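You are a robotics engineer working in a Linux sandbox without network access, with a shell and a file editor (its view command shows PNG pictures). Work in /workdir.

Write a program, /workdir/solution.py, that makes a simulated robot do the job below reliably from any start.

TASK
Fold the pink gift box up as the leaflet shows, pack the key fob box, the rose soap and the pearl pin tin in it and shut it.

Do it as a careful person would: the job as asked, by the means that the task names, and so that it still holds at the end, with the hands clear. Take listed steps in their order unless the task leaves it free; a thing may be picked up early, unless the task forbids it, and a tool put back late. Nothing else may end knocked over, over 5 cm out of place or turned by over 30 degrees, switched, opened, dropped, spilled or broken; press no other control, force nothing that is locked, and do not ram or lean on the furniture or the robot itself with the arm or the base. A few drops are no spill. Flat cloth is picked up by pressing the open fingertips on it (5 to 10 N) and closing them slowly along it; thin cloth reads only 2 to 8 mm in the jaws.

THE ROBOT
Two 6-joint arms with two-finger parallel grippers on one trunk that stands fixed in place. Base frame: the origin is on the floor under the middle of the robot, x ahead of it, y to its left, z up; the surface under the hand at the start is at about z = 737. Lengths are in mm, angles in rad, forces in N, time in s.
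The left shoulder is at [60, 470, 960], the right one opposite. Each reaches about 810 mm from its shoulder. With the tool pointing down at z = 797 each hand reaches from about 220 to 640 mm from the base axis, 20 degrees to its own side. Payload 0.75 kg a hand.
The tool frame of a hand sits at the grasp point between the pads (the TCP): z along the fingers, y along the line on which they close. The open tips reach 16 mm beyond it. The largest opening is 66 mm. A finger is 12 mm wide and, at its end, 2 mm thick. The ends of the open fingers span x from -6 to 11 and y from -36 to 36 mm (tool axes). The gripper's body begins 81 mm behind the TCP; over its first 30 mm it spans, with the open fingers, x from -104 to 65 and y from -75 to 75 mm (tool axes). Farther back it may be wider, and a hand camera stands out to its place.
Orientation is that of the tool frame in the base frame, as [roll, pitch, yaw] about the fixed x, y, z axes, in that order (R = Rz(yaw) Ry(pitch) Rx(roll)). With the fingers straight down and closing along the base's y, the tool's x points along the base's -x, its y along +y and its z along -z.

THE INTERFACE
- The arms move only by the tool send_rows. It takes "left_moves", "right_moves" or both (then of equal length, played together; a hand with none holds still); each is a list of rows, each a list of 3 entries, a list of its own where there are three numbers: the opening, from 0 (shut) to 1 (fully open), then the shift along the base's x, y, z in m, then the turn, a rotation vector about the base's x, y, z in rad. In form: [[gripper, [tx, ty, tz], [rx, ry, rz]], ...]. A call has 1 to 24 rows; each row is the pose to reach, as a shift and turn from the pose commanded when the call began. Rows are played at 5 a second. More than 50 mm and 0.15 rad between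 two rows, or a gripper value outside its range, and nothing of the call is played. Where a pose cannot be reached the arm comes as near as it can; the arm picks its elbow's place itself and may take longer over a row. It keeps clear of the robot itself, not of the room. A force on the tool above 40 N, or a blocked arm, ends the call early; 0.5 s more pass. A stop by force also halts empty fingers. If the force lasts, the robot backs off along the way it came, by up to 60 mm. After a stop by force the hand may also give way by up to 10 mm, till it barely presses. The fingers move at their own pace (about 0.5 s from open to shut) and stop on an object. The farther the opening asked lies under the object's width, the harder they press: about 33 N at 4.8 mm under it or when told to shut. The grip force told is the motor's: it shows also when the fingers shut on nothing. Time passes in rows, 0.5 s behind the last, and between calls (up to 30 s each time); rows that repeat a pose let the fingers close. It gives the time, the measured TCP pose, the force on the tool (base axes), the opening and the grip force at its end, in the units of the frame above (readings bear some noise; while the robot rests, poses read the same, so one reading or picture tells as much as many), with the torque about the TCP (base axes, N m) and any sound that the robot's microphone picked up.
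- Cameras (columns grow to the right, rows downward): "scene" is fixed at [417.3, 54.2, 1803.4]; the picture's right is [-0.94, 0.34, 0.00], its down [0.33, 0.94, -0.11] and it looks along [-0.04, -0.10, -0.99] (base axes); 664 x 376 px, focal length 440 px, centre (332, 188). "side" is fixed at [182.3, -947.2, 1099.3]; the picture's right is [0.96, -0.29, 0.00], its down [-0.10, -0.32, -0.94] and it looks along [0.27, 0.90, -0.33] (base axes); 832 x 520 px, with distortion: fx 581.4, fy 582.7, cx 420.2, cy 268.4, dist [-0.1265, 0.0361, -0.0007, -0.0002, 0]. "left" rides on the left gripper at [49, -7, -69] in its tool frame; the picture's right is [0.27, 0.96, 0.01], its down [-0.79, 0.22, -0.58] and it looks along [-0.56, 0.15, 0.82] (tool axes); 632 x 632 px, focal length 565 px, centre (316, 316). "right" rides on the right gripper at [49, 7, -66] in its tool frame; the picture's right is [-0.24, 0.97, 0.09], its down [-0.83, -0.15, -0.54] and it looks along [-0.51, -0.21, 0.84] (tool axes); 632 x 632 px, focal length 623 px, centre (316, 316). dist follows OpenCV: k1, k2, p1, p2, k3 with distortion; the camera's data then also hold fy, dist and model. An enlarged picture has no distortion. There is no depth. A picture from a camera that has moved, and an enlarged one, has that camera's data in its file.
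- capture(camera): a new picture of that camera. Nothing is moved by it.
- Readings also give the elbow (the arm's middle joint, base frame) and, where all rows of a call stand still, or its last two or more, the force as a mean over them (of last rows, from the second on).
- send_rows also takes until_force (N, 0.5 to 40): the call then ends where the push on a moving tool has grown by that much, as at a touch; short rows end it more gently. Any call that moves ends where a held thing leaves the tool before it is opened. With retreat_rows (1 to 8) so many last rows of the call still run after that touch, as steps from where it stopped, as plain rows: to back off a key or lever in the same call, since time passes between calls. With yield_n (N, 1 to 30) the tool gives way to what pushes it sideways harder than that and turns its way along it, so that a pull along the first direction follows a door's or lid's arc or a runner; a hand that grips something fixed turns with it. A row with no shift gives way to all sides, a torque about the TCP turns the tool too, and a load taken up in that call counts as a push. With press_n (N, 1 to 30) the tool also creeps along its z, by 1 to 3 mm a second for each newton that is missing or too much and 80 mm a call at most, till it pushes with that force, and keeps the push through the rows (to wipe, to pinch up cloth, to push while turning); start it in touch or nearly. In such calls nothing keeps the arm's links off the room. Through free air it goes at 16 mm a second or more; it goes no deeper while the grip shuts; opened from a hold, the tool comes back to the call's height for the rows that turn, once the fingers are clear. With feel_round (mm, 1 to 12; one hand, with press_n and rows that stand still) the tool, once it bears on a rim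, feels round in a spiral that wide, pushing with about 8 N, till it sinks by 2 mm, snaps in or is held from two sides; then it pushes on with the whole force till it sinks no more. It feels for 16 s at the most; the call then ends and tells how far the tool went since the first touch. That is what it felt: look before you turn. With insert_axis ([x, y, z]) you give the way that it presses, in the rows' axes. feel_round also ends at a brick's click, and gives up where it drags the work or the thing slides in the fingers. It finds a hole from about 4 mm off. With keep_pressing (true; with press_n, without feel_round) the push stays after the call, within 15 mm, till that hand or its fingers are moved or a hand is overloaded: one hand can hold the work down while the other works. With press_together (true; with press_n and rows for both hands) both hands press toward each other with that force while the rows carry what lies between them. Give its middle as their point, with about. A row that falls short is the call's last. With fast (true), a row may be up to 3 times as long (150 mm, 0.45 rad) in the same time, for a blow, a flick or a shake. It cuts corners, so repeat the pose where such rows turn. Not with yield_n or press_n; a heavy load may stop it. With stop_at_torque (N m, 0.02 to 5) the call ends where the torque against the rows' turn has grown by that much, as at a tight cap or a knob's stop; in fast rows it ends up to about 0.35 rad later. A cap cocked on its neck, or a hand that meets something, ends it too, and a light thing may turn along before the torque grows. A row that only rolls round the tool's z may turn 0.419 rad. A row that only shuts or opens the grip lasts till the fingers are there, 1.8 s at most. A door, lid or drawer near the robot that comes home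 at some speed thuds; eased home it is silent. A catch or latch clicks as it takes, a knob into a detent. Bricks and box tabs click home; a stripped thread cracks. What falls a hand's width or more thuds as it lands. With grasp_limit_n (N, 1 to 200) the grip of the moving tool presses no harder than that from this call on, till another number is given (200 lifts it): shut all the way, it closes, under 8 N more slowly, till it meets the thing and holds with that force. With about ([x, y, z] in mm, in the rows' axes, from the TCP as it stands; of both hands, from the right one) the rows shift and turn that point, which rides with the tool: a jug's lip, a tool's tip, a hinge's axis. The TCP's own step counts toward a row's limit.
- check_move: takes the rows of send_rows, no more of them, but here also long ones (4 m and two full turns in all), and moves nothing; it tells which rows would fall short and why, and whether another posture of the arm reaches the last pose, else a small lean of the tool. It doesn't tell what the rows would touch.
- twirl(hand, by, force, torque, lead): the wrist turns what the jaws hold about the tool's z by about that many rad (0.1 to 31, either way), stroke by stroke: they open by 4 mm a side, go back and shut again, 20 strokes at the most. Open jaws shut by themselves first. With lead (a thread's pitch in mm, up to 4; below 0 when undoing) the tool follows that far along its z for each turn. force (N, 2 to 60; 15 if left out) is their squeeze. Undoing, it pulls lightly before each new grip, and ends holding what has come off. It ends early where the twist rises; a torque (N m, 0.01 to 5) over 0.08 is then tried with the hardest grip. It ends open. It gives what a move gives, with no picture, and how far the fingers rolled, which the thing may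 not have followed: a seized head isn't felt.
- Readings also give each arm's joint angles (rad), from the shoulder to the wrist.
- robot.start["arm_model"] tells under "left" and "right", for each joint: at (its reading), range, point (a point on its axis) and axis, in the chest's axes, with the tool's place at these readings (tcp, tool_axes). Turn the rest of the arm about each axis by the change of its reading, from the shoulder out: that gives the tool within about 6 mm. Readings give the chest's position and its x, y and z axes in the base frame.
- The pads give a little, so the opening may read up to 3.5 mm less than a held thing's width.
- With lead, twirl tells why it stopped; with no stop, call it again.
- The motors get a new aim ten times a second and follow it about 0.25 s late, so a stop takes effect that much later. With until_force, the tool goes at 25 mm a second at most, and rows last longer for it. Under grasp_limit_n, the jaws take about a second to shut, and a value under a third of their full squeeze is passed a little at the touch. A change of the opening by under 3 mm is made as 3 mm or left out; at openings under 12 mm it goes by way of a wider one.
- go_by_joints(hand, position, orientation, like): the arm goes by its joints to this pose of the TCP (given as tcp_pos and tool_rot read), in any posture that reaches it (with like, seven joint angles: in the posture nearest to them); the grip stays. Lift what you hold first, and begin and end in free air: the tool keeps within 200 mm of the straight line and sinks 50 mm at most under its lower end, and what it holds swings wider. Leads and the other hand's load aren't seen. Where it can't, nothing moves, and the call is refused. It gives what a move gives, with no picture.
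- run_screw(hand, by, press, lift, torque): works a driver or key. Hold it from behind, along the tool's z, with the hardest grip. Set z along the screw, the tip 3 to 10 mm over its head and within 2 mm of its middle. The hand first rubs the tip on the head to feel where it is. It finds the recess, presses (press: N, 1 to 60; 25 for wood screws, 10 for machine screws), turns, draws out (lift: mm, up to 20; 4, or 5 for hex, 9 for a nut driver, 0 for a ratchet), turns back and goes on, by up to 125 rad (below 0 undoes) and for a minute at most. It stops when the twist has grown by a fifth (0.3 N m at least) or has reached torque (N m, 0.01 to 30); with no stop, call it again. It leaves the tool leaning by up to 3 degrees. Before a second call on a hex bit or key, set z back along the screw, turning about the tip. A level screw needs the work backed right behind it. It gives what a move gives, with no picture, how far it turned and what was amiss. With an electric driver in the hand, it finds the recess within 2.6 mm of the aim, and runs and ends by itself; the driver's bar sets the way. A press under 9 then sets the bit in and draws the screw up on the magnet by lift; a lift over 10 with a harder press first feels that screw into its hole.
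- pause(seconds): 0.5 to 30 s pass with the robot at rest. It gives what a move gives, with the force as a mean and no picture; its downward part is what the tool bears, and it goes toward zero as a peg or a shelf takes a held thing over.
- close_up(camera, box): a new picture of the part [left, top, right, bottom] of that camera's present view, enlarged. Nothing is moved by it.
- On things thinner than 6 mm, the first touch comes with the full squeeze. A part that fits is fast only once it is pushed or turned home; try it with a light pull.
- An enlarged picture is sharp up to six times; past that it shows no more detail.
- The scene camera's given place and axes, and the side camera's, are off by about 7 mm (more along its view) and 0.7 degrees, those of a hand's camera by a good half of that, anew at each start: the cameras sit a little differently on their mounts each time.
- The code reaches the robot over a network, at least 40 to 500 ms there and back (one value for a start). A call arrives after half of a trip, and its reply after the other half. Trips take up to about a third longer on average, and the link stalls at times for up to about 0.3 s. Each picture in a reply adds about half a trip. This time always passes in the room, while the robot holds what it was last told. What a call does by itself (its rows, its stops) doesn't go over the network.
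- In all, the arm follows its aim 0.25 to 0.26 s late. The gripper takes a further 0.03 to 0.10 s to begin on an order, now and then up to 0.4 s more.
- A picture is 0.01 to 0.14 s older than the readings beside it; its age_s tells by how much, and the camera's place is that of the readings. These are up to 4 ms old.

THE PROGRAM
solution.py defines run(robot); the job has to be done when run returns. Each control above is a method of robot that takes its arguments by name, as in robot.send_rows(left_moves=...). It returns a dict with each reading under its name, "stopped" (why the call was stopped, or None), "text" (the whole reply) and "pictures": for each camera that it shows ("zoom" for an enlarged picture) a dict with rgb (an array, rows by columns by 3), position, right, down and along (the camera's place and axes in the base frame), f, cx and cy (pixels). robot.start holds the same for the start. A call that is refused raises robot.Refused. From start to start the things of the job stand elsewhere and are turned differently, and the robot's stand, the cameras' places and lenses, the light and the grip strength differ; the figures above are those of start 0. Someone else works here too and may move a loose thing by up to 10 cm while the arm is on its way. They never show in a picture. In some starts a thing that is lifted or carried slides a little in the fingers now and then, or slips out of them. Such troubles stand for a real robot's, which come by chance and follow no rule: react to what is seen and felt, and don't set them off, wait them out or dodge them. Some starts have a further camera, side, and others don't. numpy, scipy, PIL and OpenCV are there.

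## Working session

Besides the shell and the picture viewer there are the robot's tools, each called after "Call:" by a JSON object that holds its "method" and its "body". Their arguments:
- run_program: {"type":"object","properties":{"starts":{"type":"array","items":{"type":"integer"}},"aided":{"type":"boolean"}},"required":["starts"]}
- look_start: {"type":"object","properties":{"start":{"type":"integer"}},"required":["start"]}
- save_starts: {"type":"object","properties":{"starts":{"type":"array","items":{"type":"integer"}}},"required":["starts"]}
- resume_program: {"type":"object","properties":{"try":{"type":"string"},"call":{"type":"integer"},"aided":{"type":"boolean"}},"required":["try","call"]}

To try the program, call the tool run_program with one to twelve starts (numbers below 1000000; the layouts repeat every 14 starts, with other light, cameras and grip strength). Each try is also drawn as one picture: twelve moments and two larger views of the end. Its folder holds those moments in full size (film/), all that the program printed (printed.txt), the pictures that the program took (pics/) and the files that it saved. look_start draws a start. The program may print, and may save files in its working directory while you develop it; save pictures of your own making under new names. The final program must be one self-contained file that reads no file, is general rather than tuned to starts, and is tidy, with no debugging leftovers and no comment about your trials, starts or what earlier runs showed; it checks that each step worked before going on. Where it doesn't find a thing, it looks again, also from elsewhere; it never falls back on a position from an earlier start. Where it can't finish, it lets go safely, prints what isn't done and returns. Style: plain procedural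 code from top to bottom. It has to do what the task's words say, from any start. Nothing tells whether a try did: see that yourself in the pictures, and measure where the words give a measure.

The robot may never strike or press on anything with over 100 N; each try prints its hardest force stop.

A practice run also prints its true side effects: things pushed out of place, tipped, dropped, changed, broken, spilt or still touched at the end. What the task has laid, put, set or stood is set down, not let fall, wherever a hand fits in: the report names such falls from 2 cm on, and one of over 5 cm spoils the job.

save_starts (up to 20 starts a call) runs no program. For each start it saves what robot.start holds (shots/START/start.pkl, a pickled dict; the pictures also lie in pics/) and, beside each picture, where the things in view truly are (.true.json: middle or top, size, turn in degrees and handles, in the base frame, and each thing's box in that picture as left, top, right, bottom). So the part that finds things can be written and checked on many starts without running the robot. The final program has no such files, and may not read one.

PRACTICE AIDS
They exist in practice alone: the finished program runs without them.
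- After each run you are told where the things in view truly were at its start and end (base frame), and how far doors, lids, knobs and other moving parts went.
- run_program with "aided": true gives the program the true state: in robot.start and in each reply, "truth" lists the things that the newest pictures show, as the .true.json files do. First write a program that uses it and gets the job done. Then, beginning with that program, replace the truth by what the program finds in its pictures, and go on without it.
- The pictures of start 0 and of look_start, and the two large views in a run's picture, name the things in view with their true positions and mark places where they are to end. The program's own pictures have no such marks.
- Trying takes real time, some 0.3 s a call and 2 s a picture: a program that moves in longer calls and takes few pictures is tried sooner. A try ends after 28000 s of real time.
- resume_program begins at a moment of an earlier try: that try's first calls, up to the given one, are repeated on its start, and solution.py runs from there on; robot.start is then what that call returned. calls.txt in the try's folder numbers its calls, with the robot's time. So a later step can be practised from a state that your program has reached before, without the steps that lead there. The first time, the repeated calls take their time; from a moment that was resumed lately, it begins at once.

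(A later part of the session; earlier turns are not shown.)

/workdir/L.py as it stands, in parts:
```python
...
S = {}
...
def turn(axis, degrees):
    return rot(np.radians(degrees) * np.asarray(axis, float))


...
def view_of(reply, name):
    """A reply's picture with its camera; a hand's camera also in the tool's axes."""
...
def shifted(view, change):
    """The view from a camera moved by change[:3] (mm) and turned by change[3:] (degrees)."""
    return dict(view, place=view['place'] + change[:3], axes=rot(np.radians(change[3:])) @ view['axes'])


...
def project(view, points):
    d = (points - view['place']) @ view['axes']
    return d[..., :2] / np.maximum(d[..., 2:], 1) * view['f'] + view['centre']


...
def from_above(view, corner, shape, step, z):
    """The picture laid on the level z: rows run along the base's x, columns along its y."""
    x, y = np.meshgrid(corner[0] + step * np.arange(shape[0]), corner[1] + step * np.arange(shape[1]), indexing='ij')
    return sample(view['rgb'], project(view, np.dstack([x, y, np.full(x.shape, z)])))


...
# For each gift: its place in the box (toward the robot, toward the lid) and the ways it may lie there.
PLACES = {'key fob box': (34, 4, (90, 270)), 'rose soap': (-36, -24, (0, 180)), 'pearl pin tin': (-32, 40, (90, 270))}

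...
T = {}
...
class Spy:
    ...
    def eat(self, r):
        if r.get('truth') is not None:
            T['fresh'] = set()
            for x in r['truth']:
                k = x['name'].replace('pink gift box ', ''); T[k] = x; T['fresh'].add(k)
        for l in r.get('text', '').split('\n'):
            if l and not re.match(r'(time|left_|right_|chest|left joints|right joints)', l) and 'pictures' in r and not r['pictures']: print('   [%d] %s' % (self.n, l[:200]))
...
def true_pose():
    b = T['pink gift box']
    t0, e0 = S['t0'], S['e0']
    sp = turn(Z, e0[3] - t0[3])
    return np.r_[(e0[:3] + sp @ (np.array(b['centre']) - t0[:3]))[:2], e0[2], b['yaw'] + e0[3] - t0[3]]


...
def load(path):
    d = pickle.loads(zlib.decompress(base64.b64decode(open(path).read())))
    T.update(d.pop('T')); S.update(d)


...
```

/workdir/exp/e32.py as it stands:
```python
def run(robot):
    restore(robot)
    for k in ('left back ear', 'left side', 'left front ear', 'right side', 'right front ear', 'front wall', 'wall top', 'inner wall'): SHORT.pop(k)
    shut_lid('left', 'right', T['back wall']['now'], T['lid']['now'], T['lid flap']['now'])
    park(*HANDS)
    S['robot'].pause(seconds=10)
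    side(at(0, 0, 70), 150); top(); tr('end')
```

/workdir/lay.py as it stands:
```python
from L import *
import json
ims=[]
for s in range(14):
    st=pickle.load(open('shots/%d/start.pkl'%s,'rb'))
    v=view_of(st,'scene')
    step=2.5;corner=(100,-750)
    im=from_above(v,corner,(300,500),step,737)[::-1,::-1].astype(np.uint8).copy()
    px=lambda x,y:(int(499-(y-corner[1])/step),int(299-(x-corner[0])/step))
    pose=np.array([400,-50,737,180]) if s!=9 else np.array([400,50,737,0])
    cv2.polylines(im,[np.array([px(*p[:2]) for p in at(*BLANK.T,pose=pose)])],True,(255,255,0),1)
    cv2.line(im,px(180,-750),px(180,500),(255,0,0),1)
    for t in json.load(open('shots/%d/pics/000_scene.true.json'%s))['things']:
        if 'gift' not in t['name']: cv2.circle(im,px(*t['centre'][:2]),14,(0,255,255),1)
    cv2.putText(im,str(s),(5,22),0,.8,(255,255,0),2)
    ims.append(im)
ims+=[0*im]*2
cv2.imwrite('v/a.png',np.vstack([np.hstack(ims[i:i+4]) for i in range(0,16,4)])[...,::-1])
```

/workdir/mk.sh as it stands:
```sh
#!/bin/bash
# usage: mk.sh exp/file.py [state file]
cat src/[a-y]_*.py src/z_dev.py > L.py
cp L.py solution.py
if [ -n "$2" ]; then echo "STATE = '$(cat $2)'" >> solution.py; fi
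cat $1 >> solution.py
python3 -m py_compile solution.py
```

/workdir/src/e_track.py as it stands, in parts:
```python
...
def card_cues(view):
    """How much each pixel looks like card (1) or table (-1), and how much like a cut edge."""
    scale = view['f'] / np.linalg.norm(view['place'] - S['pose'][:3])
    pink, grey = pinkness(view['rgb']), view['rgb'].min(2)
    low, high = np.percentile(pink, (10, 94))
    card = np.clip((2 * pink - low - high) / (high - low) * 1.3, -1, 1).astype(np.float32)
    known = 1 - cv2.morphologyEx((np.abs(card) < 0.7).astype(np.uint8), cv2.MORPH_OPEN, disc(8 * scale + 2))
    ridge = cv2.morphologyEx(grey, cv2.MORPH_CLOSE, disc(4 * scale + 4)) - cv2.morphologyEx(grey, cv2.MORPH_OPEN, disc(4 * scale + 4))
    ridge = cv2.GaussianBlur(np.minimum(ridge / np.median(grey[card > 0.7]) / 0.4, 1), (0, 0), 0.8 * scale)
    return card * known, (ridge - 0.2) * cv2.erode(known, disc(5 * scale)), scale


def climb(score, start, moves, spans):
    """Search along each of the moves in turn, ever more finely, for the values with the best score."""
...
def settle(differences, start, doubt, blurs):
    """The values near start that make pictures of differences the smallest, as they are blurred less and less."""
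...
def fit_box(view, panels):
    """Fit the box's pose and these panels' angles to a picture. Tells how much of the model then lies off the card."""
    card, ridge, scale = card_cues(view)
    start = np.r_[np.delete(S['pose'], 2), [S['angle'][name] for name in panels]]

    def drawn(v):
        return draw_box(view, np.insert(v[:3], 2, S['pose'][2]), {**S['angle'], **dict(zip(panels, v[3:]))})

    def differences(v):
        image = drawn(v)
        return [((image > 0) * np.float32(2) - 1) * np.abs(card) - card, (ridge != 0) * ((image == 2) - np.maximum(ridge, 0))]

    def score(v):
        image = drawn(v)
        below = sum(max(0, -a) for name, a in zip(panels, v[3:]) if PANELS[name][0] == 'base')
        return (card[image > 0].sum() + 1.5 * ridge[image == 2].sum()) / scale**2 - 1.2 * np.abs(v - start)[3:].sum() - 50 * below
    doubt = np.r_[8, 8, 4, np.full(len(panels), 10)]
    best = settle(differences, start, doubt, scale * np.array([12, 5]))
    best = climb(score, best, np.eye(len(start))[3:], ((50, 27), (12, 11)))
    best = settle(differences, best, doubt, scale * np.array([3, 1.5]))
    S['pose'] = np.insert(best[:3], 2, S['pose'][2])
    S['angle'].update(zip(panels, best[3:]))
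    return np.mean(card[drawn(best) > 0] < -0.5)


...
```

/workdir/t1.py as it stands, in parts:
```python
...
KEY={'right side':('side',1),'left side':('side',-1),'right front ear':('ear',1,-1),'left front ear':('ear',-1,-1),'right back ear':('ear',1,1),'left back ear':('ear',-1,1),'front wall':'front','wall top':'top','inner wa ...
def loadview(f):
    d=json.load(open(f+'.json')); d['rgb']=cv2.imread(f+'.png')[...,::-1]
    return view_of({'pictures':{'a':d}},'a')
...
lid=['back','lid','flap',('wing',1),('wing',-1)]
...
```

View /workdir/v/a.png

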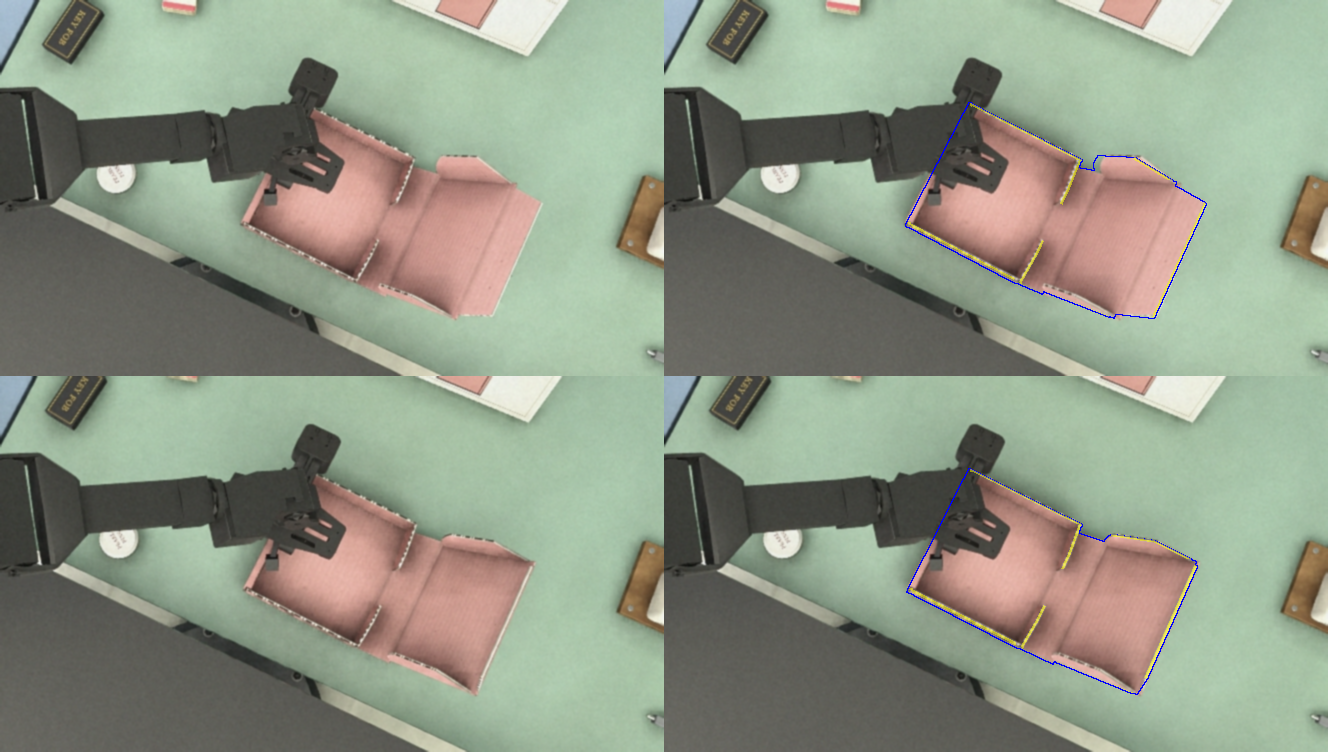

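```bash
cd /workdir && python3 - <<'E'
s=open('src/e_track.py').read()
s=s.replace('''    best = climb(score, best, np.eye(len(start))[3:], ((50, 27), (12, 11)))
    best = settle(differences, best, doubt, scale * np.array([3, 1.5]))
''','''    best = climb(score, best, np.eye(len(start))[3:], ((50, 27), (12, 11)))
    best = settle(differences, best, doubt, scale * np.array([4, 3, 2, 1.5]))
''')
open('src/e_track.py','w').write(s)
E
cat > t2.py <<'E'
from t1 import *
rng=np.random.default_rng(0)
for run,pic,st,pan in (('037',145,'sides',sides),('049',189,'sides',sides),('050',248,'ears',sides),('057',343,'lidup',lid[:2]),('059',345,'lidup',lid[:2]),('060',391,'wings',lid),('062',395,'wings',lid),('062',406,'flap',lid),('063',449,'packed',lid)):
    errs=[]
    for k in range(5):
        load('runs/%s_start4/%s.state'%(run,st))
        true={v:T[k]['now'] for k,v in KEY.items()}; tp=true_pose()
        S['angle']={k:v+(rng.normal()*8 if k in pan else 0) for k,v in true.items()}
        S['pose']=tp+rng.normal(size=4)*[5,5,0,2]
        v=shifted(loadview('runs/%s_start4/pics/%d_zoom'%(run,pic)),S['scene'])
        q=fit_box(v,pan)
        errs.append(np.r_[np.delete(S['pose']-tp,2),[S['angle'][k]-true[k] for k in pan]])
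    print(run,st,np.mean(errs,0),np.std(errs,0))
    if run=='060':
        c,r,_=card_cues(v); cv2.imwrite('v/a.png',np.hstack([c*127+128,r*200+50]))
E
./mk.sh exp/e32.py && python3 t2.py
```

```text
037 sides [ 0.7 -0.2 -0.4  0.5  0.5  0.1  0.5  2.5  2.3] [0.5 0.2 0.1 0.4 1.  0.6 1.1 1.2 0.9]
049 sides [ 0.4 -0.  -0.3 -0.5  1.2 -0.8 -0.6 -0.1 -0.2] [0.2 0.  0.  0.2 0.2 0.5 0.5 0.5 0.5]
050 ears [ 0.2  0.6 -0.5  0.1  1.8 -0.7 -1.4 -0.6 -0.9] [0.1 0.1 0.  0.2 0.3 0.5 0.4 0.4 0.3]
057 lidup [ 0.6 -0.5 -0.5  1.5 -0.4] [0.2 0.2 0.1 1.1 1.2]
059 lidup [ 0.1 -0.  -0.6 -0.1  1.1] [0.1 0.5 0.1 2.8 3.1]
060 wings [-0.5  0.2  0.2 -1.5  3.7 -6.1  1.5  2.7] [0.3 0.8 0.3 5.3 5.8 6.2 6.5 1. ]
062 wings [-0.2 -0.  -0.6 -0.6  2.6 -5.7 -2.8  2.8] [0.1 0.6 0.3 5.  5.1 6.8 3.7 1.6]
062 flap [-0.6  1.  -0.   0.3  0.5 -3.5  4.   0.9] [0.2 0.5 0.1 4.  4.2 1.4 9.7 1.3]
063 packed [-0.4  0.  -0.7  2.  -0.2 -7.2  5.9  2.3] [0.1 0.2 0.1 2.7 3.1 1.4 6.1 0.9][ WARN:0@31.987] global loadsave.cpp:1063 imwrite_ Unsupported depth image for selected encoder is fallbacked to CV_8U.
```

View /workdir/v/a.png

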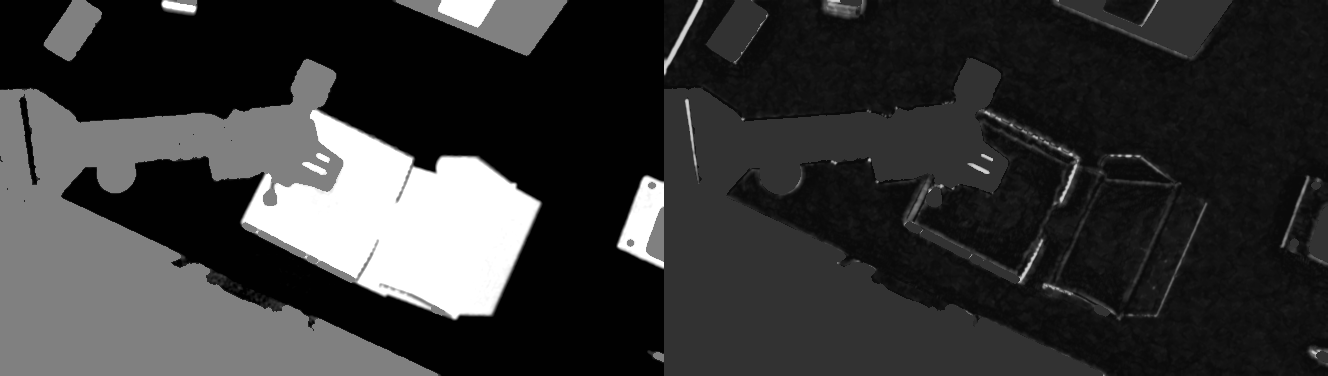

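```bash
cd /workdir && sed -i 's/disc(8 \* scale + 2)/disc(11 * scale + 4)/' src/e_track.py && ./mk.sh exp/e32.py && python3 lay.py
```

```text
(no output)
```

View /workdir/v/a.png

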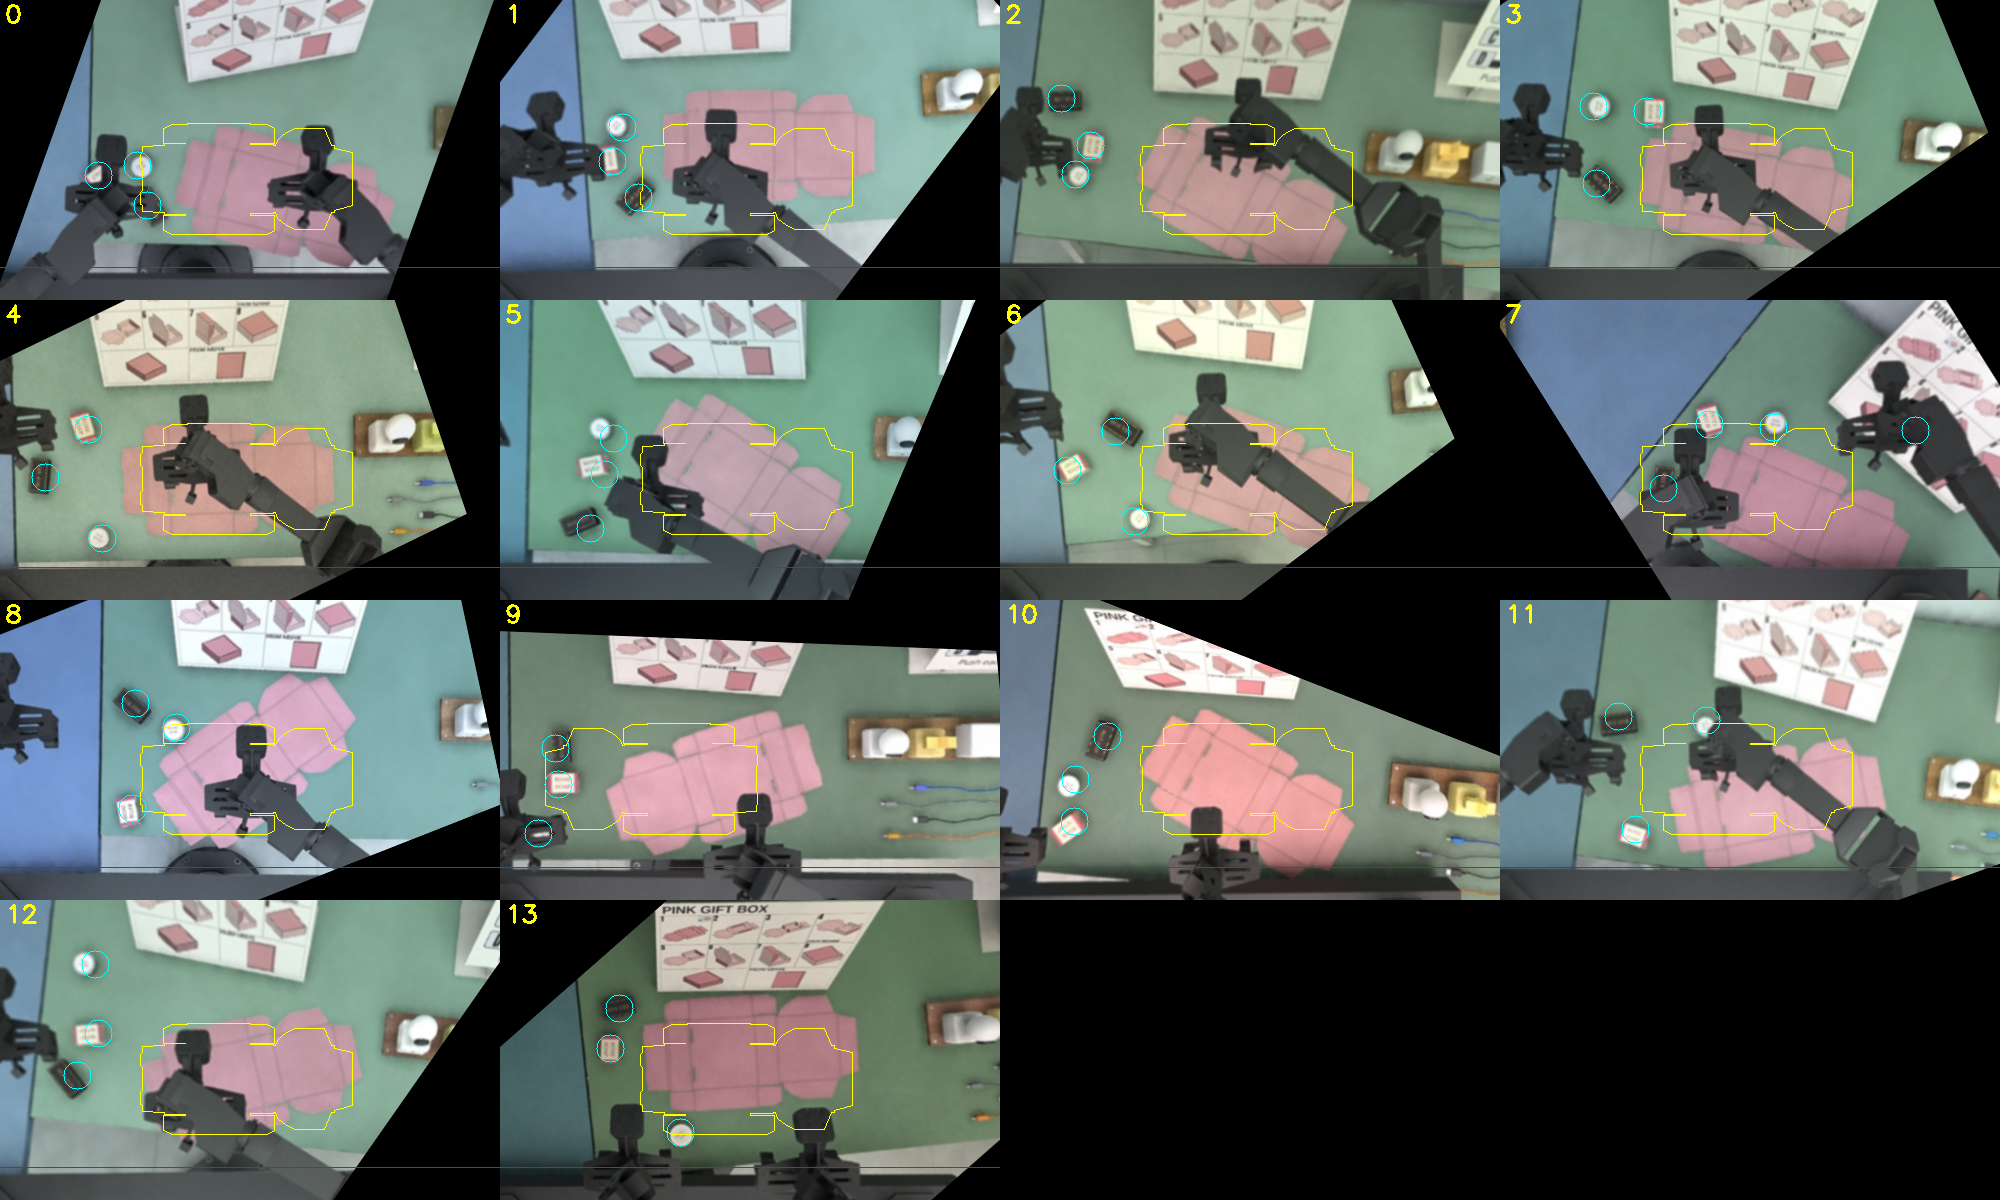

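Call:
{"method": "save_starts", "body": {"starts": [20,21,22,23,24,25,26,27,28,29,30,31,32,33,34,35,36,37,38,39]}}

```text
shots/20: start.pkl, pics/000_scene.true.json, pics/000_right.true.json, pics/000_left.true.json, pics/000_side.true.json
shots/21: start.pkl, pics/000_scene.true.json, pics/000_right.true.json, pics/000_left.true.json, pics/000_side.true.json
shots/22: start.pkl, pics/000_scene.true.json, pics/000_right.true.json, pics/000_left.true.json, pics/000_side.true.json
shots/23: start.pkl, pics/000_scene.true.json, pics/000_right.true.json, pics/000_left.true.json, pics/000_side.true.json
shots/24: start.pkl, pics/000_scene.true.json, pics/000_right.true.json, pics/000_left.true.json, pics/000_side.true.json
shots/25: start.pkl, pics/000_scene.true.json, pics/000_right.true.json, pics/000_left.true.json, pics/000_side.true.json
shots/26: start.pkl, pics/000_scene.true.json, pics/000_right.true.json, pics/000_left.true.json, pics/000_side.true.json
shots/27: start.pkl, pics/000_scene.true.json, pics/000_right.true.json, pics/000_left.true.json, pics/000_side.true.json
shots/28: start.pkl, pics/000_scene.true.json, pics/000_right.true.json, pics/000_left.true.json, pics/000_side.true.json
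shots/29: start.pkl, pics/000_scene.true.json, pics/000_right.true.json, pics/000_left.true.json, pics/000_side.true.json
shots/30: start.pkl, pics/000_scene.true.json, pics/000_right.true.json, pics/000_left.true.json, pics/000_side.true.json
shots/31: start.pkl, pics/000_scene.true.json, pics/000_right.true.json, pics/000_left.true.json, pics/000_side.true.json
shots/32: start.pkl, pics/000_scene.true.json, pics/000_right.true.json, pics/000_left.true.json, pics/000_side.true.json
shots/33: start.pkl, pics/000_scene.true.json, pics/000_right.true.json, pics/000_left.true.json, pics/000_side.true.json
shots/34: start.pkl, pics/000_scene.true.json, pics/000_right.true.json, pics/000_left.true.json, pics/000_side.true.json
shots/35: start.pkl, pics/000_scene.true.json, pics/000_right.true.json, pics/000_left.true.json, pics/000_side.true.json
shots/36: start.pkl, pics/000_scene.true.json, pics/000_right.true.json, pics/000_left.true.json, pics/000_side.true.json
shots/37: start.pkl, pics/000_scene.true.json, pics/000_right.true.json, pics/000_left.true.json, pics/000_side.true.json
shots/38: start.pkl, pics/000_scene.true.json, pics/000_right.true.json, pics/000_left.true.json, pics/000_side.true.json
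shots/39: start.pkl, pics/000_scene.true.json, pics/000_right.true.json, pics/000_left.true.json, pics/000_side.true.json
```

```bash
cd /workdir && cat > t3.py <<'E'
from L import *
import json,glob
for s in sorted(range(40),key=lambda s:(s%14,s)):
    tt={}
    for f in glob.glob('shots/%d/pics/*.true.json'%s):
        for t in json.load(open(f))['things']: tt[t['name']]=t
    print(s,' | '.join('%s %d,%d %s %d t%d'%(k[0],*tt[k]['centre'][:2],'x'.join('%d'%v for v in tt[k]['size']) if k[0:2]!='pi' else '',tt[k]['yaw'],tt[k]['tilt']) for k in ('pink gift box','key fob box','rose soap','pearl pin tin') if k in tt).replace(' t0',''))
E
python3 t3.py
```

```text
0 p 371,-136  165 | k 333,129 88x47x20 -150 | r 409,252 75x49x20 127 | p 434,153 52x52x18 -42
14 p 371,-136  165 | k 333,129 88x47x20 -150 | r 409,252 75x49x20 127 | p 434,153 52x52x18 -42
28 p 371,-136  165 | k 333,129 88x47x20 -150 | r 409,252 75x49x20 127 | p 434,153 52x52x18 -42
1 p 478,-113  180 | k 354,151 89x47x19 136 | r 444,217 70x46x19 -172 | p 528,192 51x51x20 138
15 p 478,-113  180 | k 354,151 89x47x19 136 | r 444,217 70x46x19 -172 | p 528,192 51x51x20 138
29 p 478,-113  180 | k 354,151 89x47x19 136 | r 444,217 70x46x19 -172 | p 528,192 51x51x20 138
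2 p 387,-42  152 | k 602,343 81x43x19 -88 | r 484,272 70x46x19 171 | p 412,308 51x51x18 148
16 p 387,-42  152 | k 602,343 81x43x19 -88 | r 484,272 70x46x19 171 | p 412,308 51x51x18 148
30 p 387,-42  152 | k 602,343 81x43x19 -88 | r 484,272 70x46x19 171 | p 412,308 51x51x18 148
3 p 395,-35  170 | k 388,256 91x48x18 -134 | r 569,128 72x47x19 -1 | p 581,265 57x57x20 -14
17 p 395,-35  170 | k 388,256 91x48x18 -134 | r 569,128 72x47x19 -1 | p 581,265 57x57x20 -14
31 p 395,-35  170 | k 388,256 91x48x18 -134 | r 569,128 72x47x19 -1 | p 581,265 57x57x20 -14
4 p 395,-13  -179 | k 404,385 84x44x19 174 | r 523,276 70x46x20 -164 | p 251,241 52x52x19 58
18 p 395,-13  -179 | k 404,385 84x44x19 174 | r 523,276 70x46x20 -164 | p 252,241 52x52x19 58
32 p 395,-13  -179 | k 404,385 84x44x19 174 | r 523,276 70x46x20 -164 | p 252,241 52x52x19 58
5 p 409,-80  147 | k 277,271 83x44x19 112 | r 412,236 69x46x19 -78 | p 502,215 51x51x20 73
19 p 409,-80  147 | k 277,271 83x44x19 112 | r 412,236 69x46x19 -78 | p 502,215 51x51x20 73
33 p 409,-80  147 | k 277,271 83x44x19 112 | r 412,236 69x46x19 -78 | p 502,215 51x51x20 73
6 p 419,-78  161 | k 519,209 92x49x18 58 | r 421,330 68x44x19 118 | p 294,162 53x53x19 143
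20 p 419,-78  161 | k 519,209 92x49x18 58 | r 421,330 68x44x19 118 | p 294,162 53x53x19 143
34 p 419,-78  161 | k 519,209 92x49x18 58 | r 421,330 68x44x19 118 | p 294,162 53x53x19 143
7 p 326,-194  157 | k 377,89 87x46x20 172 | r 537,-26 72x48x20 16 | p 529,-186 54x54x19 82
21 p 326,-194  157 | k 377,89 87x46x20 172 | r 537,-26 72x48x20 16 | p 529,-186 54x54x19 82
35 p 326,-194  157 | k 377,89 87x46x20 172 | r 537,-26 72x48x20 16 | p 529,-186 54x54x19 82
8 p 423,-93  -143 | k 589,160 84x44x19 51 | r 327,167 69x46x21 11 | p 529,56 58x58x18 -84
22 p 423,-93  -143 | k 589,160 84x44x19 51 | r 327,167 69x46x21 11 | p 529,56 58x58x18 -84
36 p 423,-93  -143 | k 588,161 84x44x19 51 | r 326,167 69x46x21 11 | p 529,57 58x58x18 -84
9 p 404,-90  17 | k 476,358 79x42x18 -176 | r 387,352 74x49x21 -89 | p 265,401 56x56x18 35
23 p 404,-90  17 | k 476,358 79x42x18 -176 | r 387,352 74x49x21 -89 | p 265,401 56x56x18 35
37 p 404,-90  17 | k 476,358 79x42x18 -176 | r 387,352 74x49x21 -89 | p 265,401 56x56x18 35
10 p 401,-68  150 | k 507,230 89x47x20 -21 | r 295,312 74x48x19 125 | p 400,308 51x51x18 67
24 p 401,-68  150 | k 507,230 89x47x20 -21 | r 295,312 74x48x19 125 | p 400,308 51x51x18 67
38 p 401,-68  150 | k 507,230 89x47x20 -21 | r 295,312 74x48x19 125 | p 400,308 51x51x18 67
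11 p 351,-132  -169 | k 556,201 90x47x19 -82 | r 275,159 70x46x20 -108 | p 547,-18 50x50x19 -163
25 p 351,-132  -169 | k 556,201 90x47x19 -82 | r 275,159 70x46x20 -108 | p 547,-18 50x50x19 -163
39 p 351,-132  -169 | k 556,201 90x47x19 -82 | r 275,159 70x46x20 -108 | p 547,-18 50x50x19 -163
12 p 404,-80  -169 | k 408,305 88x46x20 -142 | r 515,251 70x46x20 94 | p 687,258 55x55x19 76
26 p 404,-80  -169 | k 408,305 88x46x20 -142 | r 515,251 70x46x20 94 | p 687,258 55x55x19 76
13 p 465,-59  -176 | k 577,200 80x42x20 102 | r 476,221 66x43x19 178 | p 267,47 55x55x20 -42
27 p 465,-59  -176 | k 577,200 80x42x20 102 | r 476,221 66x43x19 178 | p 267,47 55x55x20 -42
```

```bash
cd /workdir && cat > src/e_gift.py <<'E'

# ---------------------------------------------------------------- finding the gifts

FOB, SOAP, TIN = GIFTS = ('key fob box', 'rose soap', 'pearl pin tin')
SIZES = {FOB: (86, 46), SOAP: (71, 46), TIN: (54, 54)}
TALL = 19


def tones(picture, table):
    """Redness and lightness of each pixel, next to the green table's."""
    ratio = np.log((picture + 8) / (table + 8)).astype(np.float32)
    return ratio[..., 0] - ratio[..., 1], ratio[..., 1]


def table_colour(picture):
    other = np.maximum(picture[..., 0], picture[..., 2])
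    green = (picture[..., 1] - other) / (picture[..., 1] + other + 60) - (other == 0)
    return np.median(picture[green >= np.percentile(green, 82)], axis=0)


def patch(name, yaw, longer=0, wider=0):
    """A gift's shape from above, at 2 mm a pixel, made longer and wider by so much."""
    u, v = np.moveaxis(np.dstack(np.mgrid[-64:65:2, -64:65:2]) @ turn(Z, yaw)[:2, :2], 2, 0)
    length, breadth = np.add(SIZES[name], (longer, wider)) / 2
    inside = length - np.hypot(u, v) if name == TIN else np.minimum(length - np.abs(u), breadth - np.abs(v))
    return np.clip(inside / 2 + 0.5, 0, 1).astype(np.float32)


def spot_gift(view, name, middle, reach):
    """The best likeness of a gift within reach of a point: (score, place, yaw)."""
    corner = np.subtract(middle[:2], reach) - 64
    picture = from_above(view, corner, np.add(reach, (65, 65)), 2, S['pose'][2] + 0.7 * TALL)
    red, light = tones(picture, table_colour(picture))
    seen = picture.max(2) > 0
    dark, white = np.clip(-0.7 - 2.5 * light, 0, 1), np.clip(6 * light - 0.1, 0, 1) * np.clip(12 * red - 0.4, 0, 1)
    rosy, ground = np.clip(3.5 * red - 1.3, 0, 1), np.clip(1.8 - 12 * red, 0, 1) * seen
    own = (dark if name == FOB else white) * seen

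    def mean(image, weights):
        return cv2.matchTemplate(image, weights / weights.sum(), cv2.TM_CCORR)
    choices = []
    for yaw in range(0, 1 if name == TIN else 180, 9):
        ring = patch(name, yaw, 26, 26) - patch(name, yaw, 12, 12)
        if name == SOAP:
            core = patch(name, yaw, -26, -6)
            score = np.minimum(1.2 * mean(own, core), 1.3 * mean(rosy, patch(name, yaw, -3, -6) - patch(name, yaw, -15, -6))) - mean(rosy, core) / 2
        else:
            score = mean(own - rosy / 2, patch(name, yaw, -4, -4)) - mean(rosy, patch(name, yaw, 12, 12)) * (name == TIN)
        score = score - mean(own + 0.3 * (1 - ground) + ~seen, ring)
        choices.append((score.max(), np.r_[corner + 64 + 2 * np.array(np.unravel_index(score.argmax(), score.shape)), S['pose'][2]], yaw))
    return max(choices, key=lambda c: c[0])

E
./mk.sh exp/e32.py; cat > t4.py <<'E'
from L import *
import json,glob,time
for s in range(40):
    tt={}
    for f in glob.glob('shots/%d/pics/*.true.json'%s):
        for t in json.load(open(f))['things']: tt[t['name']]=t
    v=view_of(pickle.load(open('shots/%d/start.pkl'%s,'rb')),'scene'); S['pose']=np.array([0,0,737,0.])
    out='%2d'%s; t0=time.time()
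    for g in GIFTS:
        sc,p,yaw=spot_gift(v,g,(450,0),(320,560))
        d=np.linalg.norm(p[:2]-tt[g]['centre'][:2])
        w=dict(v,rgb=v['rgb'].copy()); uv=project(v,p+10*Z)
        cv2.circle(w['rgb'],tuple(uv.astype(int).tolist()),int(55*v['f']/1050),table_colour(v['rgb']).tolist(),-1)
        s2,p2,_=spot_gift(w,g,(450,0),(320,560))
        out+=' | %.2f %s dy%3.0f next %.2f (%d,%d)'%(sc,'ok ' if d<40 else 'BAD',(yaw-tt[g]['yaw']+90)%180-90 if g!=TIN else 0,s2,*p2[:2])
    print(out)
print(time.time()-t0)
E
python3 t4.py
```

```text
 0 | 0.63 BAD dy 51 next 0.59 (334,122) | 0.11 BAD dy 80 next 0.02 (424,262) | 0.93 ok  dy  0 next 0.36 (668,8)
 1 | 0.94 ok  dy -1 next 0.68 (586,378) | 0.57 ok  dy  1 next 0.05 (700,70) | 0.80 ok  dy  0 next 0.39 (450,214)
 2 | 0.94 ok  dy -2 next 0.60 (582,426) | 0.51 ok  dy  0 next 0.00 (610,-10) | 0.86 ok  dy  0 next 0.68 (484,260)
 3 | 0.87 ok  dy -1 next 0.69 (604,412) | 0.81 ok  dy  1 next 0.04 (618,-50) | 0.98 ok  dy  0 next 0.75 (566,110)
 4 | 0.95 ok  dy -3 next 0.67 (520,380) | 0.87 ok  dy  2 next 0.00 (720,-332) | 0.91 ok  dy  0 next 0.64 (530,290)
 5 | 0.97 ok  dy -4 next 0.57 (358,192) | 0.78 ok  dy -3 next 0.08 (652,80) | 0.93 ok  dy  0 next 0.71 (430,262)
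 6 | 0.92 ok  dy -4 next 0.62 (544,362) | 0.53 ok  dy -1 next 0.00 (768,-362) | 0.88 ok  dy  0 next 0.77 (426,312)
 7 | 0.62 BAD dy  8 next 0.57 (496,22) | 0.97 ok  dy  2 next 0.00 (740,254) | 0.99 ok  dy  0 next 0.74 (548,-24)
 8 | 0.96 ok  dy  3 next 0.68 (524,368) | 1.10 ok  dy -2 next 0.17 (506,54) | 0.96 ok  dy  0 next 0.68 (320,176)
 9 | 0.65 BAD dy-85 next 0.62 (484,338) | 0.89 ok  dy -1 next 0.00 (398,-362) | 0.71 BAD dy  0 next 0.45 (192,-280)
10 | 0.68 ok  dy  3 next 0.64 (364,520) | 0.49 ok  dy  1 next 0.00 (690,308) | 0.94 ok  dy  0 next 0.71 (280,326)
11 | 0.92 ok  dy  1 next 0.65 (592,304) | 0.68 ok  dy  0 next 0.04 (488,-232) | 0.77 BAD dy  0 next 0.63 (528,-14)
12 | 0.93 ok  dy -2 next 0.66 (492,376) | 0.32 ok  dy  5 next 0.00 (752,-550) | 0.98 ok  dy  0 next 0.78 (508,274)
13 | 0.87 ok  dy -3 next 0.66 (312,180) | 0.97 ok  dy  2 next 0.05 (340,-180) | 1.00 ok  dy  0 next 0.69 (474,222)
14 | 0.58 BAD dy-21 next 0.50 (510,478) | 0.78 ok  dy -1 next 0.15 (658,-42) | 0.91 ok  dy  0 next 0.61 (414,254)
15 | 0.59 BAD dy-46 next 0.55 (294,-152) | 0.56 ok  dy  1 next 0.06 (706,54) | 0.91 ok  dy  0 next 0.64 (452,222)
16 | 0.50 BAD dy 88 next 0.46 (506,-20) | 0.99 ok  dy  0 next 0.04 (612,-6) | 0.82 ok  dy  0 next 0.72 (476,276)
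17 | 0.67 BAD dy 44 next 0.64 (542,-168) | 1.07 ok  dy  1 next 0.13 (618,-34) | 0.99 ok  dy  0 next 0.70 (564,134)
18 | 0.87 ok  dy -3 next 0.68 (454,520) | 0.34 ok  dy  2 next 0.00 (424,270) | 1.00 ok  dy  0 next 0.78 (536,270)
19 | 0.90 ok  dy  5 next 0.62 (554,72) | 0.57 ok  dy -3 next 0.00 (738,232) | 0.92 ok  dy  0 next 0.78 (406,234)
20 | 0.97 ok  dy -4 next 0.66 (544,540) | 0.74 ok  dy -1 next 0.00 (762,-530) | 0.88 ok  dy  0 next 0.70 (432,346)
21 | 0.69 BAD dy-82 next 0.38 (666,-456) | 0.26 ok  dy  2 next 0.00 (300,-560) | 0.83 ok  dy  0 next 0.62 (676,546)
22 | 0.98 ok  dy  3 next 0.65 (616,364) | 0.97 ok  dy -2 next 0.19 (674,-86) | 0.92 ok  dy  0 next 0.72 (320,162)
23 | 0.78 ok  dy -4 next 0.54 (562,14) | 1.09 ok  dy -1 next 0.17 (492,92) | 1.00 ok  dy  0 next 0.58 (388,370)
24 | 0.96 ok  dy  3 next 0.62 (532,536) | 0.75 ok  dy  1 next 0.11 (632,124) | 0.83 ok  dy  0 next 0.63 (298,346)
25 | 0.99 ok  dy  1 next 0.72 (580,98) | 0.51 ok  dy  0 next 0.00 (644,-176) | 0.81 ok  dy  0 next 0.78 (284,150)
26 | 0.67 ok  dy-11 next 0.69 (424,230) | 0.97 ok  dy  5 next 0.12 (686,6) | 1.00 ok  dy  0 next 0.73 (504,254)
27 | 0.54 BAD dy-12 next 0.47 (566,-190) | 0.70 ok  dy  2 next 0.17 (612,-42) | 0.98 ok  dy  0 next 0.69 (474,218)
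28 | 0.65 BAD dy 60 next 0.55 (350,126) | 0.35 ok  dy -1 next 0.00 (758,332) | 1.00 ok  dy  0 next 0.67 (420,252)
29 | 0.94 ok  dy -1 next 0.69 (338,254) | 0.85 ok  dy  1 next 0.01 (430,-456) | 0.90 ok  dy  0 next 0.80 (442,216)
30 | 0.66 ok  dy -2 next 0.64 (762,518) | 1.09 ok  dy  0 next 0.15 (630,-6) | 0.92 ok  dy  0 next 0.78 (490,278)
31 | 0.79 ok  dy -1 next 0.48 (556,-264) | 0.82 ok  dy  1 next 0.00 (764,148) | 0.98 ok  dy  0 next 0.72 (582,120)
32 | 0.99 ok  dy -3 next 0.69 (470,514) | 0.54 ok  dy  2 next 0.03 (614,80) | 0.88 ok  dy  0 next 0.76 (518,248)
33 | 0.68 BAD dy-22 next 0.63 (264,262) | 0.81 ok  dy -3 next 0.09 (346,80) | 0.99 ok  dy  0 next 0.74 (392,234)
34 | 0.57 ok  dy 41 next 0.48 (364,318) | 0.60 ok  dy -1 next 0.03 (692,32) | 0.99 ok  dy  0 next 0.55 (424,318)
35 | 0.60 BAD dy  8 next 0.59 (434,8) | 0.50 ok  dy  2 next 0.00 (764,-74) | 0.94 ok  dy  0 next 0.76 (540,-28)
36 | 0.69 ok  dy  3 next 0.49 (516,130) | 0.29 BAD dy 25 next 0.25 (702,-26) | 0.76 ok  dy  0 next 0.35 (724,14)
37 | 0.94 ok  dy  5 next 0.57 (526,60) | 0.74 ok  dy -1 next 0.02 (632,122) | 0.98 ok  dy  0 next 0.74 (396,358)
38 | 0.90 ok  dy  3 next 0.67 (554,494) | 0.98 ok  dy  1 next 0.01 (624,72) | 0.97 ok  dy  0 next 0.68 (296,320)
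39 | 0.65 ok  dy-17 next 0.62 (402,130) | 0.77 ok  dy  0 next 0.04 (626,-156) | 0.91 ok  dy  0 next 0.75 (260,162)
0.7751030921936035
```

```bash
cd /workdir && grep -h "slide_blank" exp/*.py | sort | uniq -c; cat runs/051_start4/printed.txt | cut -c1-170; cat runs/056_start4/printed.txt | cut -c1-170 | head -20; cat runs/049_start4/printed.txt | cut -c1-170
```

```text
      1     slide_blank(np.array([395, -40, S['pose'][2], 180]), dict(left=(-10, -150), right=(-10, 200)))
[230] lifted Rs~89.2 Rfe=83.8 fw=7.0 top=18.9 in=66.6 bw=5.1 box[-1.  0.] -1 t5 | l [  -0.4 -138.2   33.6] e[-0.4 -8.2 -2.1] F[  8. -10.   2.]
[231] lifted Rs~89.2 Rfe=85.9 fw=49.5 top=15.1 in=37.9 bw=1.4 box[-3.  1.] -2 t1 | l [  -4.4 -115.9   55.6] e[-4.4 -9.3 -1.1] F[  5. -10.   2.]
[233] rest Rs~89.2 Rfe=83.7 fw=21.0 top=14.9 in=50.5 box[-3.  1.] -2 t0
SAVED rest call 233
[234] up 46.2/2 Rs=86.8 Rfe=88.3 fw=78.6 top=18.0 in=60.1 bw=1.0 box[-3.  1.] -2 t1 | l [ -4.8 -74.9  59.6] e[-4.8 -4.7 -1.9] F[ 6. -7.  3.]
[235] roll 46.0/0[ 2. -4. -4.] Rs=86.8 Rfe=88.6 fw=81.0 top=20.5 in=67.2 box[-3.  1.] -2 t0 | l [ -3.9 -70.7  56.1] e[-3.9 -0.7  0.1] F[-0. -1. -2.]
[236] roll 46.0/0[ 3. -5. -6.] Rs=86.8 Rfe=88.2 fw=77.8 top=23.4 in=77.4 box[-3.  1.] -2 t0 | l [ -0.1 -71.7  56.7] e[-0.1  0.8  2.2] F[ 4. -4.  2.]
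[237] roll 46.0/0[ 3. -5. -7.] Rs=86.8 Rfe=88.2 fw=77.7 top=26.4 in=86.5 box[-3.  1.] -2 t0 | l [ -0.  -72.2  50.8] e[-0.   0.3  1.3] F[ 3. -4.  3.]
[238] roll 41.0/0[ 4. -5. -9.] Rs=88.3 Rfe=88.7 fw=79.6 top=28.3 in=95.1 box[-3.  1.] -2 t0 | l [ -0.1 -71.5  44. ] e[-0.1  1.   1.5] F[ 4. -5.  4.]
[239] roll 38.2/0[  4.  -6. -10.] Rs=89.4 Rfe=89.0 fw=81.8 top=28.3 in=100.9 box[-3.  1.] -2 t0 | l [  0.4 -70.4  39.5] e[0.4 1.6 1. ] F[-1.  1.  5.]
[240] roll 35.8/0[ 4. -4. -9.] Rs=89.5 Rfe=89.3 fw=85.3 top=25.6 in=111.3 box[-3.  1.] -2 t0 | l [  1.3 -71.3  34.8] e[ 1.3  1.2 -0.2] F[ 2. -1.  4.]
[241] roll 32.0/0[ 4. -3. -9.] Rs=89.5 Rfe=89.4 fw=86.9 top=26.7 in=115.9 box[-3.  1.] -2 t0 | l [  2.4 -71.1  31.6] e[2.4 1.9 0.1] F[ 4. -4.  4.]
[242] roll 28.5/1[ 5. -3. -9.] Rs=89.5 Rfe=89.5 fw=89.0 top=27.3 in=124.5 box[-3.  1.] -2 t0 | l [  2.2 -73.1  27.9] e[ 2.2  0.9 -0.1] F[ 4. -3.  4.]
[243] roll 20.8/2[ 5. -2. -9.] Rs=89.5 Rfe=89.9 fw=90.4 top=28.7 in=131.4 box[-3.  1.] -2 t0 | l [  1.7 -72.9  23.1] e[1.7 3.1 0.6] F[ 5. -2.  4.]
[245] pinch 8.5/32 Rs=89.8 Rfe=90.0 fw=90.6 top=52.8 in=124.9 box[-3.  1.] -2 t0 | l [  1.9 -77.2  22.6] e[1.9 1.1 2.6] F[ 4. -5.  2.]
SAVED pinched call 246
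[247] down 8.0/33 Rs=89.9 Rfe=90.0 fw=90.5 top=58.3 in=121.1 box[-3.  1.] -2 t0 | l [  1.6 -77.6  22.1] e[1.6 0.8 2.1] F[-1.  2. 18.]
[248] free Rs=89.9 Rfe=87.3 fw=51.6 top=28.6 in=74.0 box[-3.  1.] -2 t0
[253] end Rs~89.9 Rfe~87.2 fw~51.4 top~28.6 in~73.9 box[3. 1.] -2 t0
[366.7  -7.8 735.1 537.9]
SAVED front call 253
[257] press 8.8/9 Rbe=84.2 fw=90.4 top=61.0 in=118.5 Rw=1.3 box[-4. -1.] 1 t1 | r [ 68.4 -78.8  61.1] e[-1.6 -3.   7.1] F[ 2.  7. 21.]
[259] press 8.8/8 Rbe=84.2 fw=90.4 top=62.1 in=117.5 Rw=1.3 box[-4. -2.] 1 t1 | r [ 68.4 -79.   60.9] e[-1.6 -3.1  6.9] F[ 1.  7. 24.]
[261] press 8.8/9 Rbe=84.2 fw=90.3 top=64.3 in=115.5 Rw=1.3 box[-3. -2.] 1 t1 | r [ 68.3 -79.1  60.7] e[-1.7 -3.2  6.7] F[ 1.  6. 26.]
   [263] heard: click, click
[263] press 9.0/7 Rbe=84.2 fw=89.9 top=80.7 in=99.7 Rw=1.3 box[-4. -2.] 1 t1 | r [ 68.4 -78.2  59. ] e[-1.6 -2.4  5. ] F[ 2.  6. 27.]
[267] clicked Rbe=84.2 fw=89.7 top=80.6 in=99.9 Rw=1.3 box[-4. -0.] 2 t0
SAVED clicked call 267
[268] tilted Rbe=84.2 bw=-1.7 Rw=1.3 box[-1. -1.] -0 t4 | l [  6.7 -81.3  27.1] e[-0.3 -1.9 -0.9] F[-5.  6. -4.]
   q right [  -9.   33.  143.  107.   57. -100.] strain 0.34
[274] 35 Rbe=84.2 bw~-1.7 lid=13.4 Rw=1.3 flap=2.0 box[-1. -3.] 1 t1 | l [  7.2 -81.5  21.5] e[ 0.2 -2.2  1.5] F[ 4. -7. 19.] | r [ -2.9 255.8 157.2] e[-2.9  0.1  3.3] F[
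[275] pinch 1.8/33 Rbe=84.4 bw~-1.7 lid=13.2 Rw=1.3 flap=-4.3 box[-1. -3.] 1 t0 | r [ -3.1 266.7 140.1] e[-3.1  3.3  1.7] F[-1.  2.  4.]
[277] (92, 0, 0) 1.8/33 Rbe=88.7 bw=75.2 lid=22.3 Rw=1.3 flap=-5.5 box[-1. -3.] 1 t0 | r [ -3.1  71.5 235.4] e[-3.1 -2.3  6.5] F[3. 5. 1.]
   q right [ 61.  21.  80. -25.  68.  70.] strain 0.00
   [279] right hand out of reach, approached as far as the arm can: row 10 (row 10: the arm would meet the other arm; short by 8.0 mm and 0.052 rad)
[('right_moves', [(0.0, [-0.1, 3.9, -0.6], [-0.044, -0.001, -0.001]), (0.0, [-0.3, 7.8, -1.9], [-0.088, -0.002, -0.003]), (0.0, [-0.4, 11.6, -3.9], [-0.132, -0.003, -0.00
Traceback (most recent call last):
[121] 115 [ 3. -1. -3.] Ls=63.2 Rs=110.6 fw=1.0 bw=-1.4 box[0. 0.] 0 t1 | r [75.7 22.7 42.9] e[ 6.4 -2.3 -1.3] F[5. 6. 0.]
[122] 125 [ 3. -2. -4.] Ls=63.2 Rs=122.2 box[0. 0.] 0 t0 | r [64.4 22.3 42. ] e[ 2.3 -2.7  1.3] F[6. 4. 2.]
[123] 135 [ 4. -2. -5.] Ls=63.2 Rs=135.2 Rfe=-1.0 box[0. 0.] 0 t0 | r [55.3 23.1 36.9] e[-0.4 -1.9  1.1] F[6. 5. 4.]
[124] 141 [ 5. -1. -7.] Ls=63.2 Rs=138.1 Rfe=-4.1 box[-1.  0.] 0 t0 | r [53.8 23.1 35. ] e[ 1.4 -1.9  2.6] F[6. 6. 5.]
[125] 145 [  7.   1. -11.] Ls=63.2 Rs=141.2 Rfe=-8.8 box[-1.  0.] 0 t0 | r [52.  23.2 33.3] e[ 1.7 -1.8  3.3] F[ 8.  6. 10.]
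[126] 149 [  8.   2. -14.] Ls=63.2 Rs=144.9 Rfe=-16.7 box[-1.  0.] 0 t0 | r [50.1 23.1 30.8] e[ 1.8 -1.9  3.4] F[10.  8. 14.]
[127] 153 [  9.   2. -17.] Ls=63.2 Rs=148.4 Rfe=-25.5 box[-1.  0.] 0 t0 | r [48.3 23.  28.2] e[ 1.7 -2.   3.6] F[11.  9. 20.]
[128] 157 [ 10.   2. -20.] Ls=63.2 Rs=151.4 Rfe=-35.1 box[-1.  0.] 0 t0 | r [47.  23.2 26.1] e[ 1.9 -1.8  4.3] F[14. 12. 24.]
[129] 161 [ 11.   3. -23.] Ls=63.2 Rs=156.9 Rfe=-53.8 box[-1.  0.] -0 t0 | r [44.7 22.9 22.1] e[ 0.9 -2.1  3.3] F[13. 12. 26.]
[130] 165 [ 12.   3. -25.] Ls=63.2 Rs=162.9 Rfe=-76.8 box[-1.  0.] -0 t0 | r [42.9 22.8 17.8] e[ 0.2 -2.2  2. ] F[13. 11. 27.]
[131] done Ls=63.2 Rs=93.0 Rfe=-37.3 box[-1.  0.] -0 t0
[135] 115 [ 2.  6. -5.] Ls=112.2 Rs=93.0 Rfe=-37.3 box[0. 0.] 0 t0 | r [-74.9  27.2  41.5] e[-5.5  2.2 -2.8] F[-9. -6. -3.]
[136] 125 [-0.  5. -4.] Ls=119.9 Rs=93.0 Rfe=-37.3 box[0. 0.] 0 t0 | r [-67.4  27.4  42.1] e[-5.2  2.4  1.5] F[-10.  -5.   1.]
[137] 135 [-1.  3. -5.] Ls=134.2 Rs=93.0 Rfe=-37.3 box[0. 0.] 0 t0 | r [-56.   22.9  38.6] e[-0.3 -2.1  2.8] F[-8. -4. -1.]
[138] 141 [ 0.  5. -9.] Ls=136.2 Rs=93.0 Lfe=-2.0 Rfe=-37.3 box[0. 0.] 0 t0 | r [-54.5  23.1  37.5] e[-2.2 -1.9  5.1] F[-9. -6.  1.]
[139] 145 [  2.   7. -13.] Ls=139.2 Rs=93.0 Lfe=-5.5 Rfe=-37.3 box[0. 0.] 0 t0 | r [-53.   22.9  35.6] e[-2.8 -2.1  5.6] F[-8. -4.  5.]
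[140] 149 [  1.   7. -16.] Ls=142.0 Rs=93.0 Lfe=-10.3 Rfe=-37.3 box[0. 0.] 0 t0 | r [-51.6  22.9  33.5] e[-3.2 -2.1  6.1] F[-3.  1. 12.]
[141] 153 [  1.   8. -19.] Ls=145.3 Rs=93.0 Lfe=-18.1 Rfe=-37.3 box[0. 0.] 0 t0 | r [-49.9  22.9  31.4] e[-3.2 -2.1  6.8] F[-6. -2. 15.]
[142] 157 [  1.   8. -23.] Ls=148.3 Rs=93.0 Lfe=-26.1 Rfe=-37.3 box[0. 0.] 0 t0 | r [-48.9  22.7  29.2] e[-3.8 -2.3  7.4] F[-2.  1. 20.]
[143] 161 [  1.   8. -28.] Ls=150.6 Rs=93.0 Lfe=-33.5 Rfe=-37.3 box[0. 0.] 0 t0 | r [-47.9  22.5  27.3] e[-4.1 -2.5  8.4] F[-4.  0. 23.]
[144] 165 [  1.   9. -33.] Ls=154.6 Rs=93.0 Lfe=-47.1 Rfe=-37.3 box[0. 0.] 0 t0 | r [-46.3  22.5  24.6] e[-3.6 -2.5  8.8] F[-4.  1. 27.]
[145] done Ls=89.7 Rs=93.0 Lfe=-25.4 Rfe=-37.3 box[0. 0.] 0 t0
[149] end Ls~89.7 Rs~93.0 Lfe~-25.4 Rfe~-37.3 box[0. 0.] 0 t0
[368.7  -7.8 735.1 539.9]
SAVED sides call 149
```

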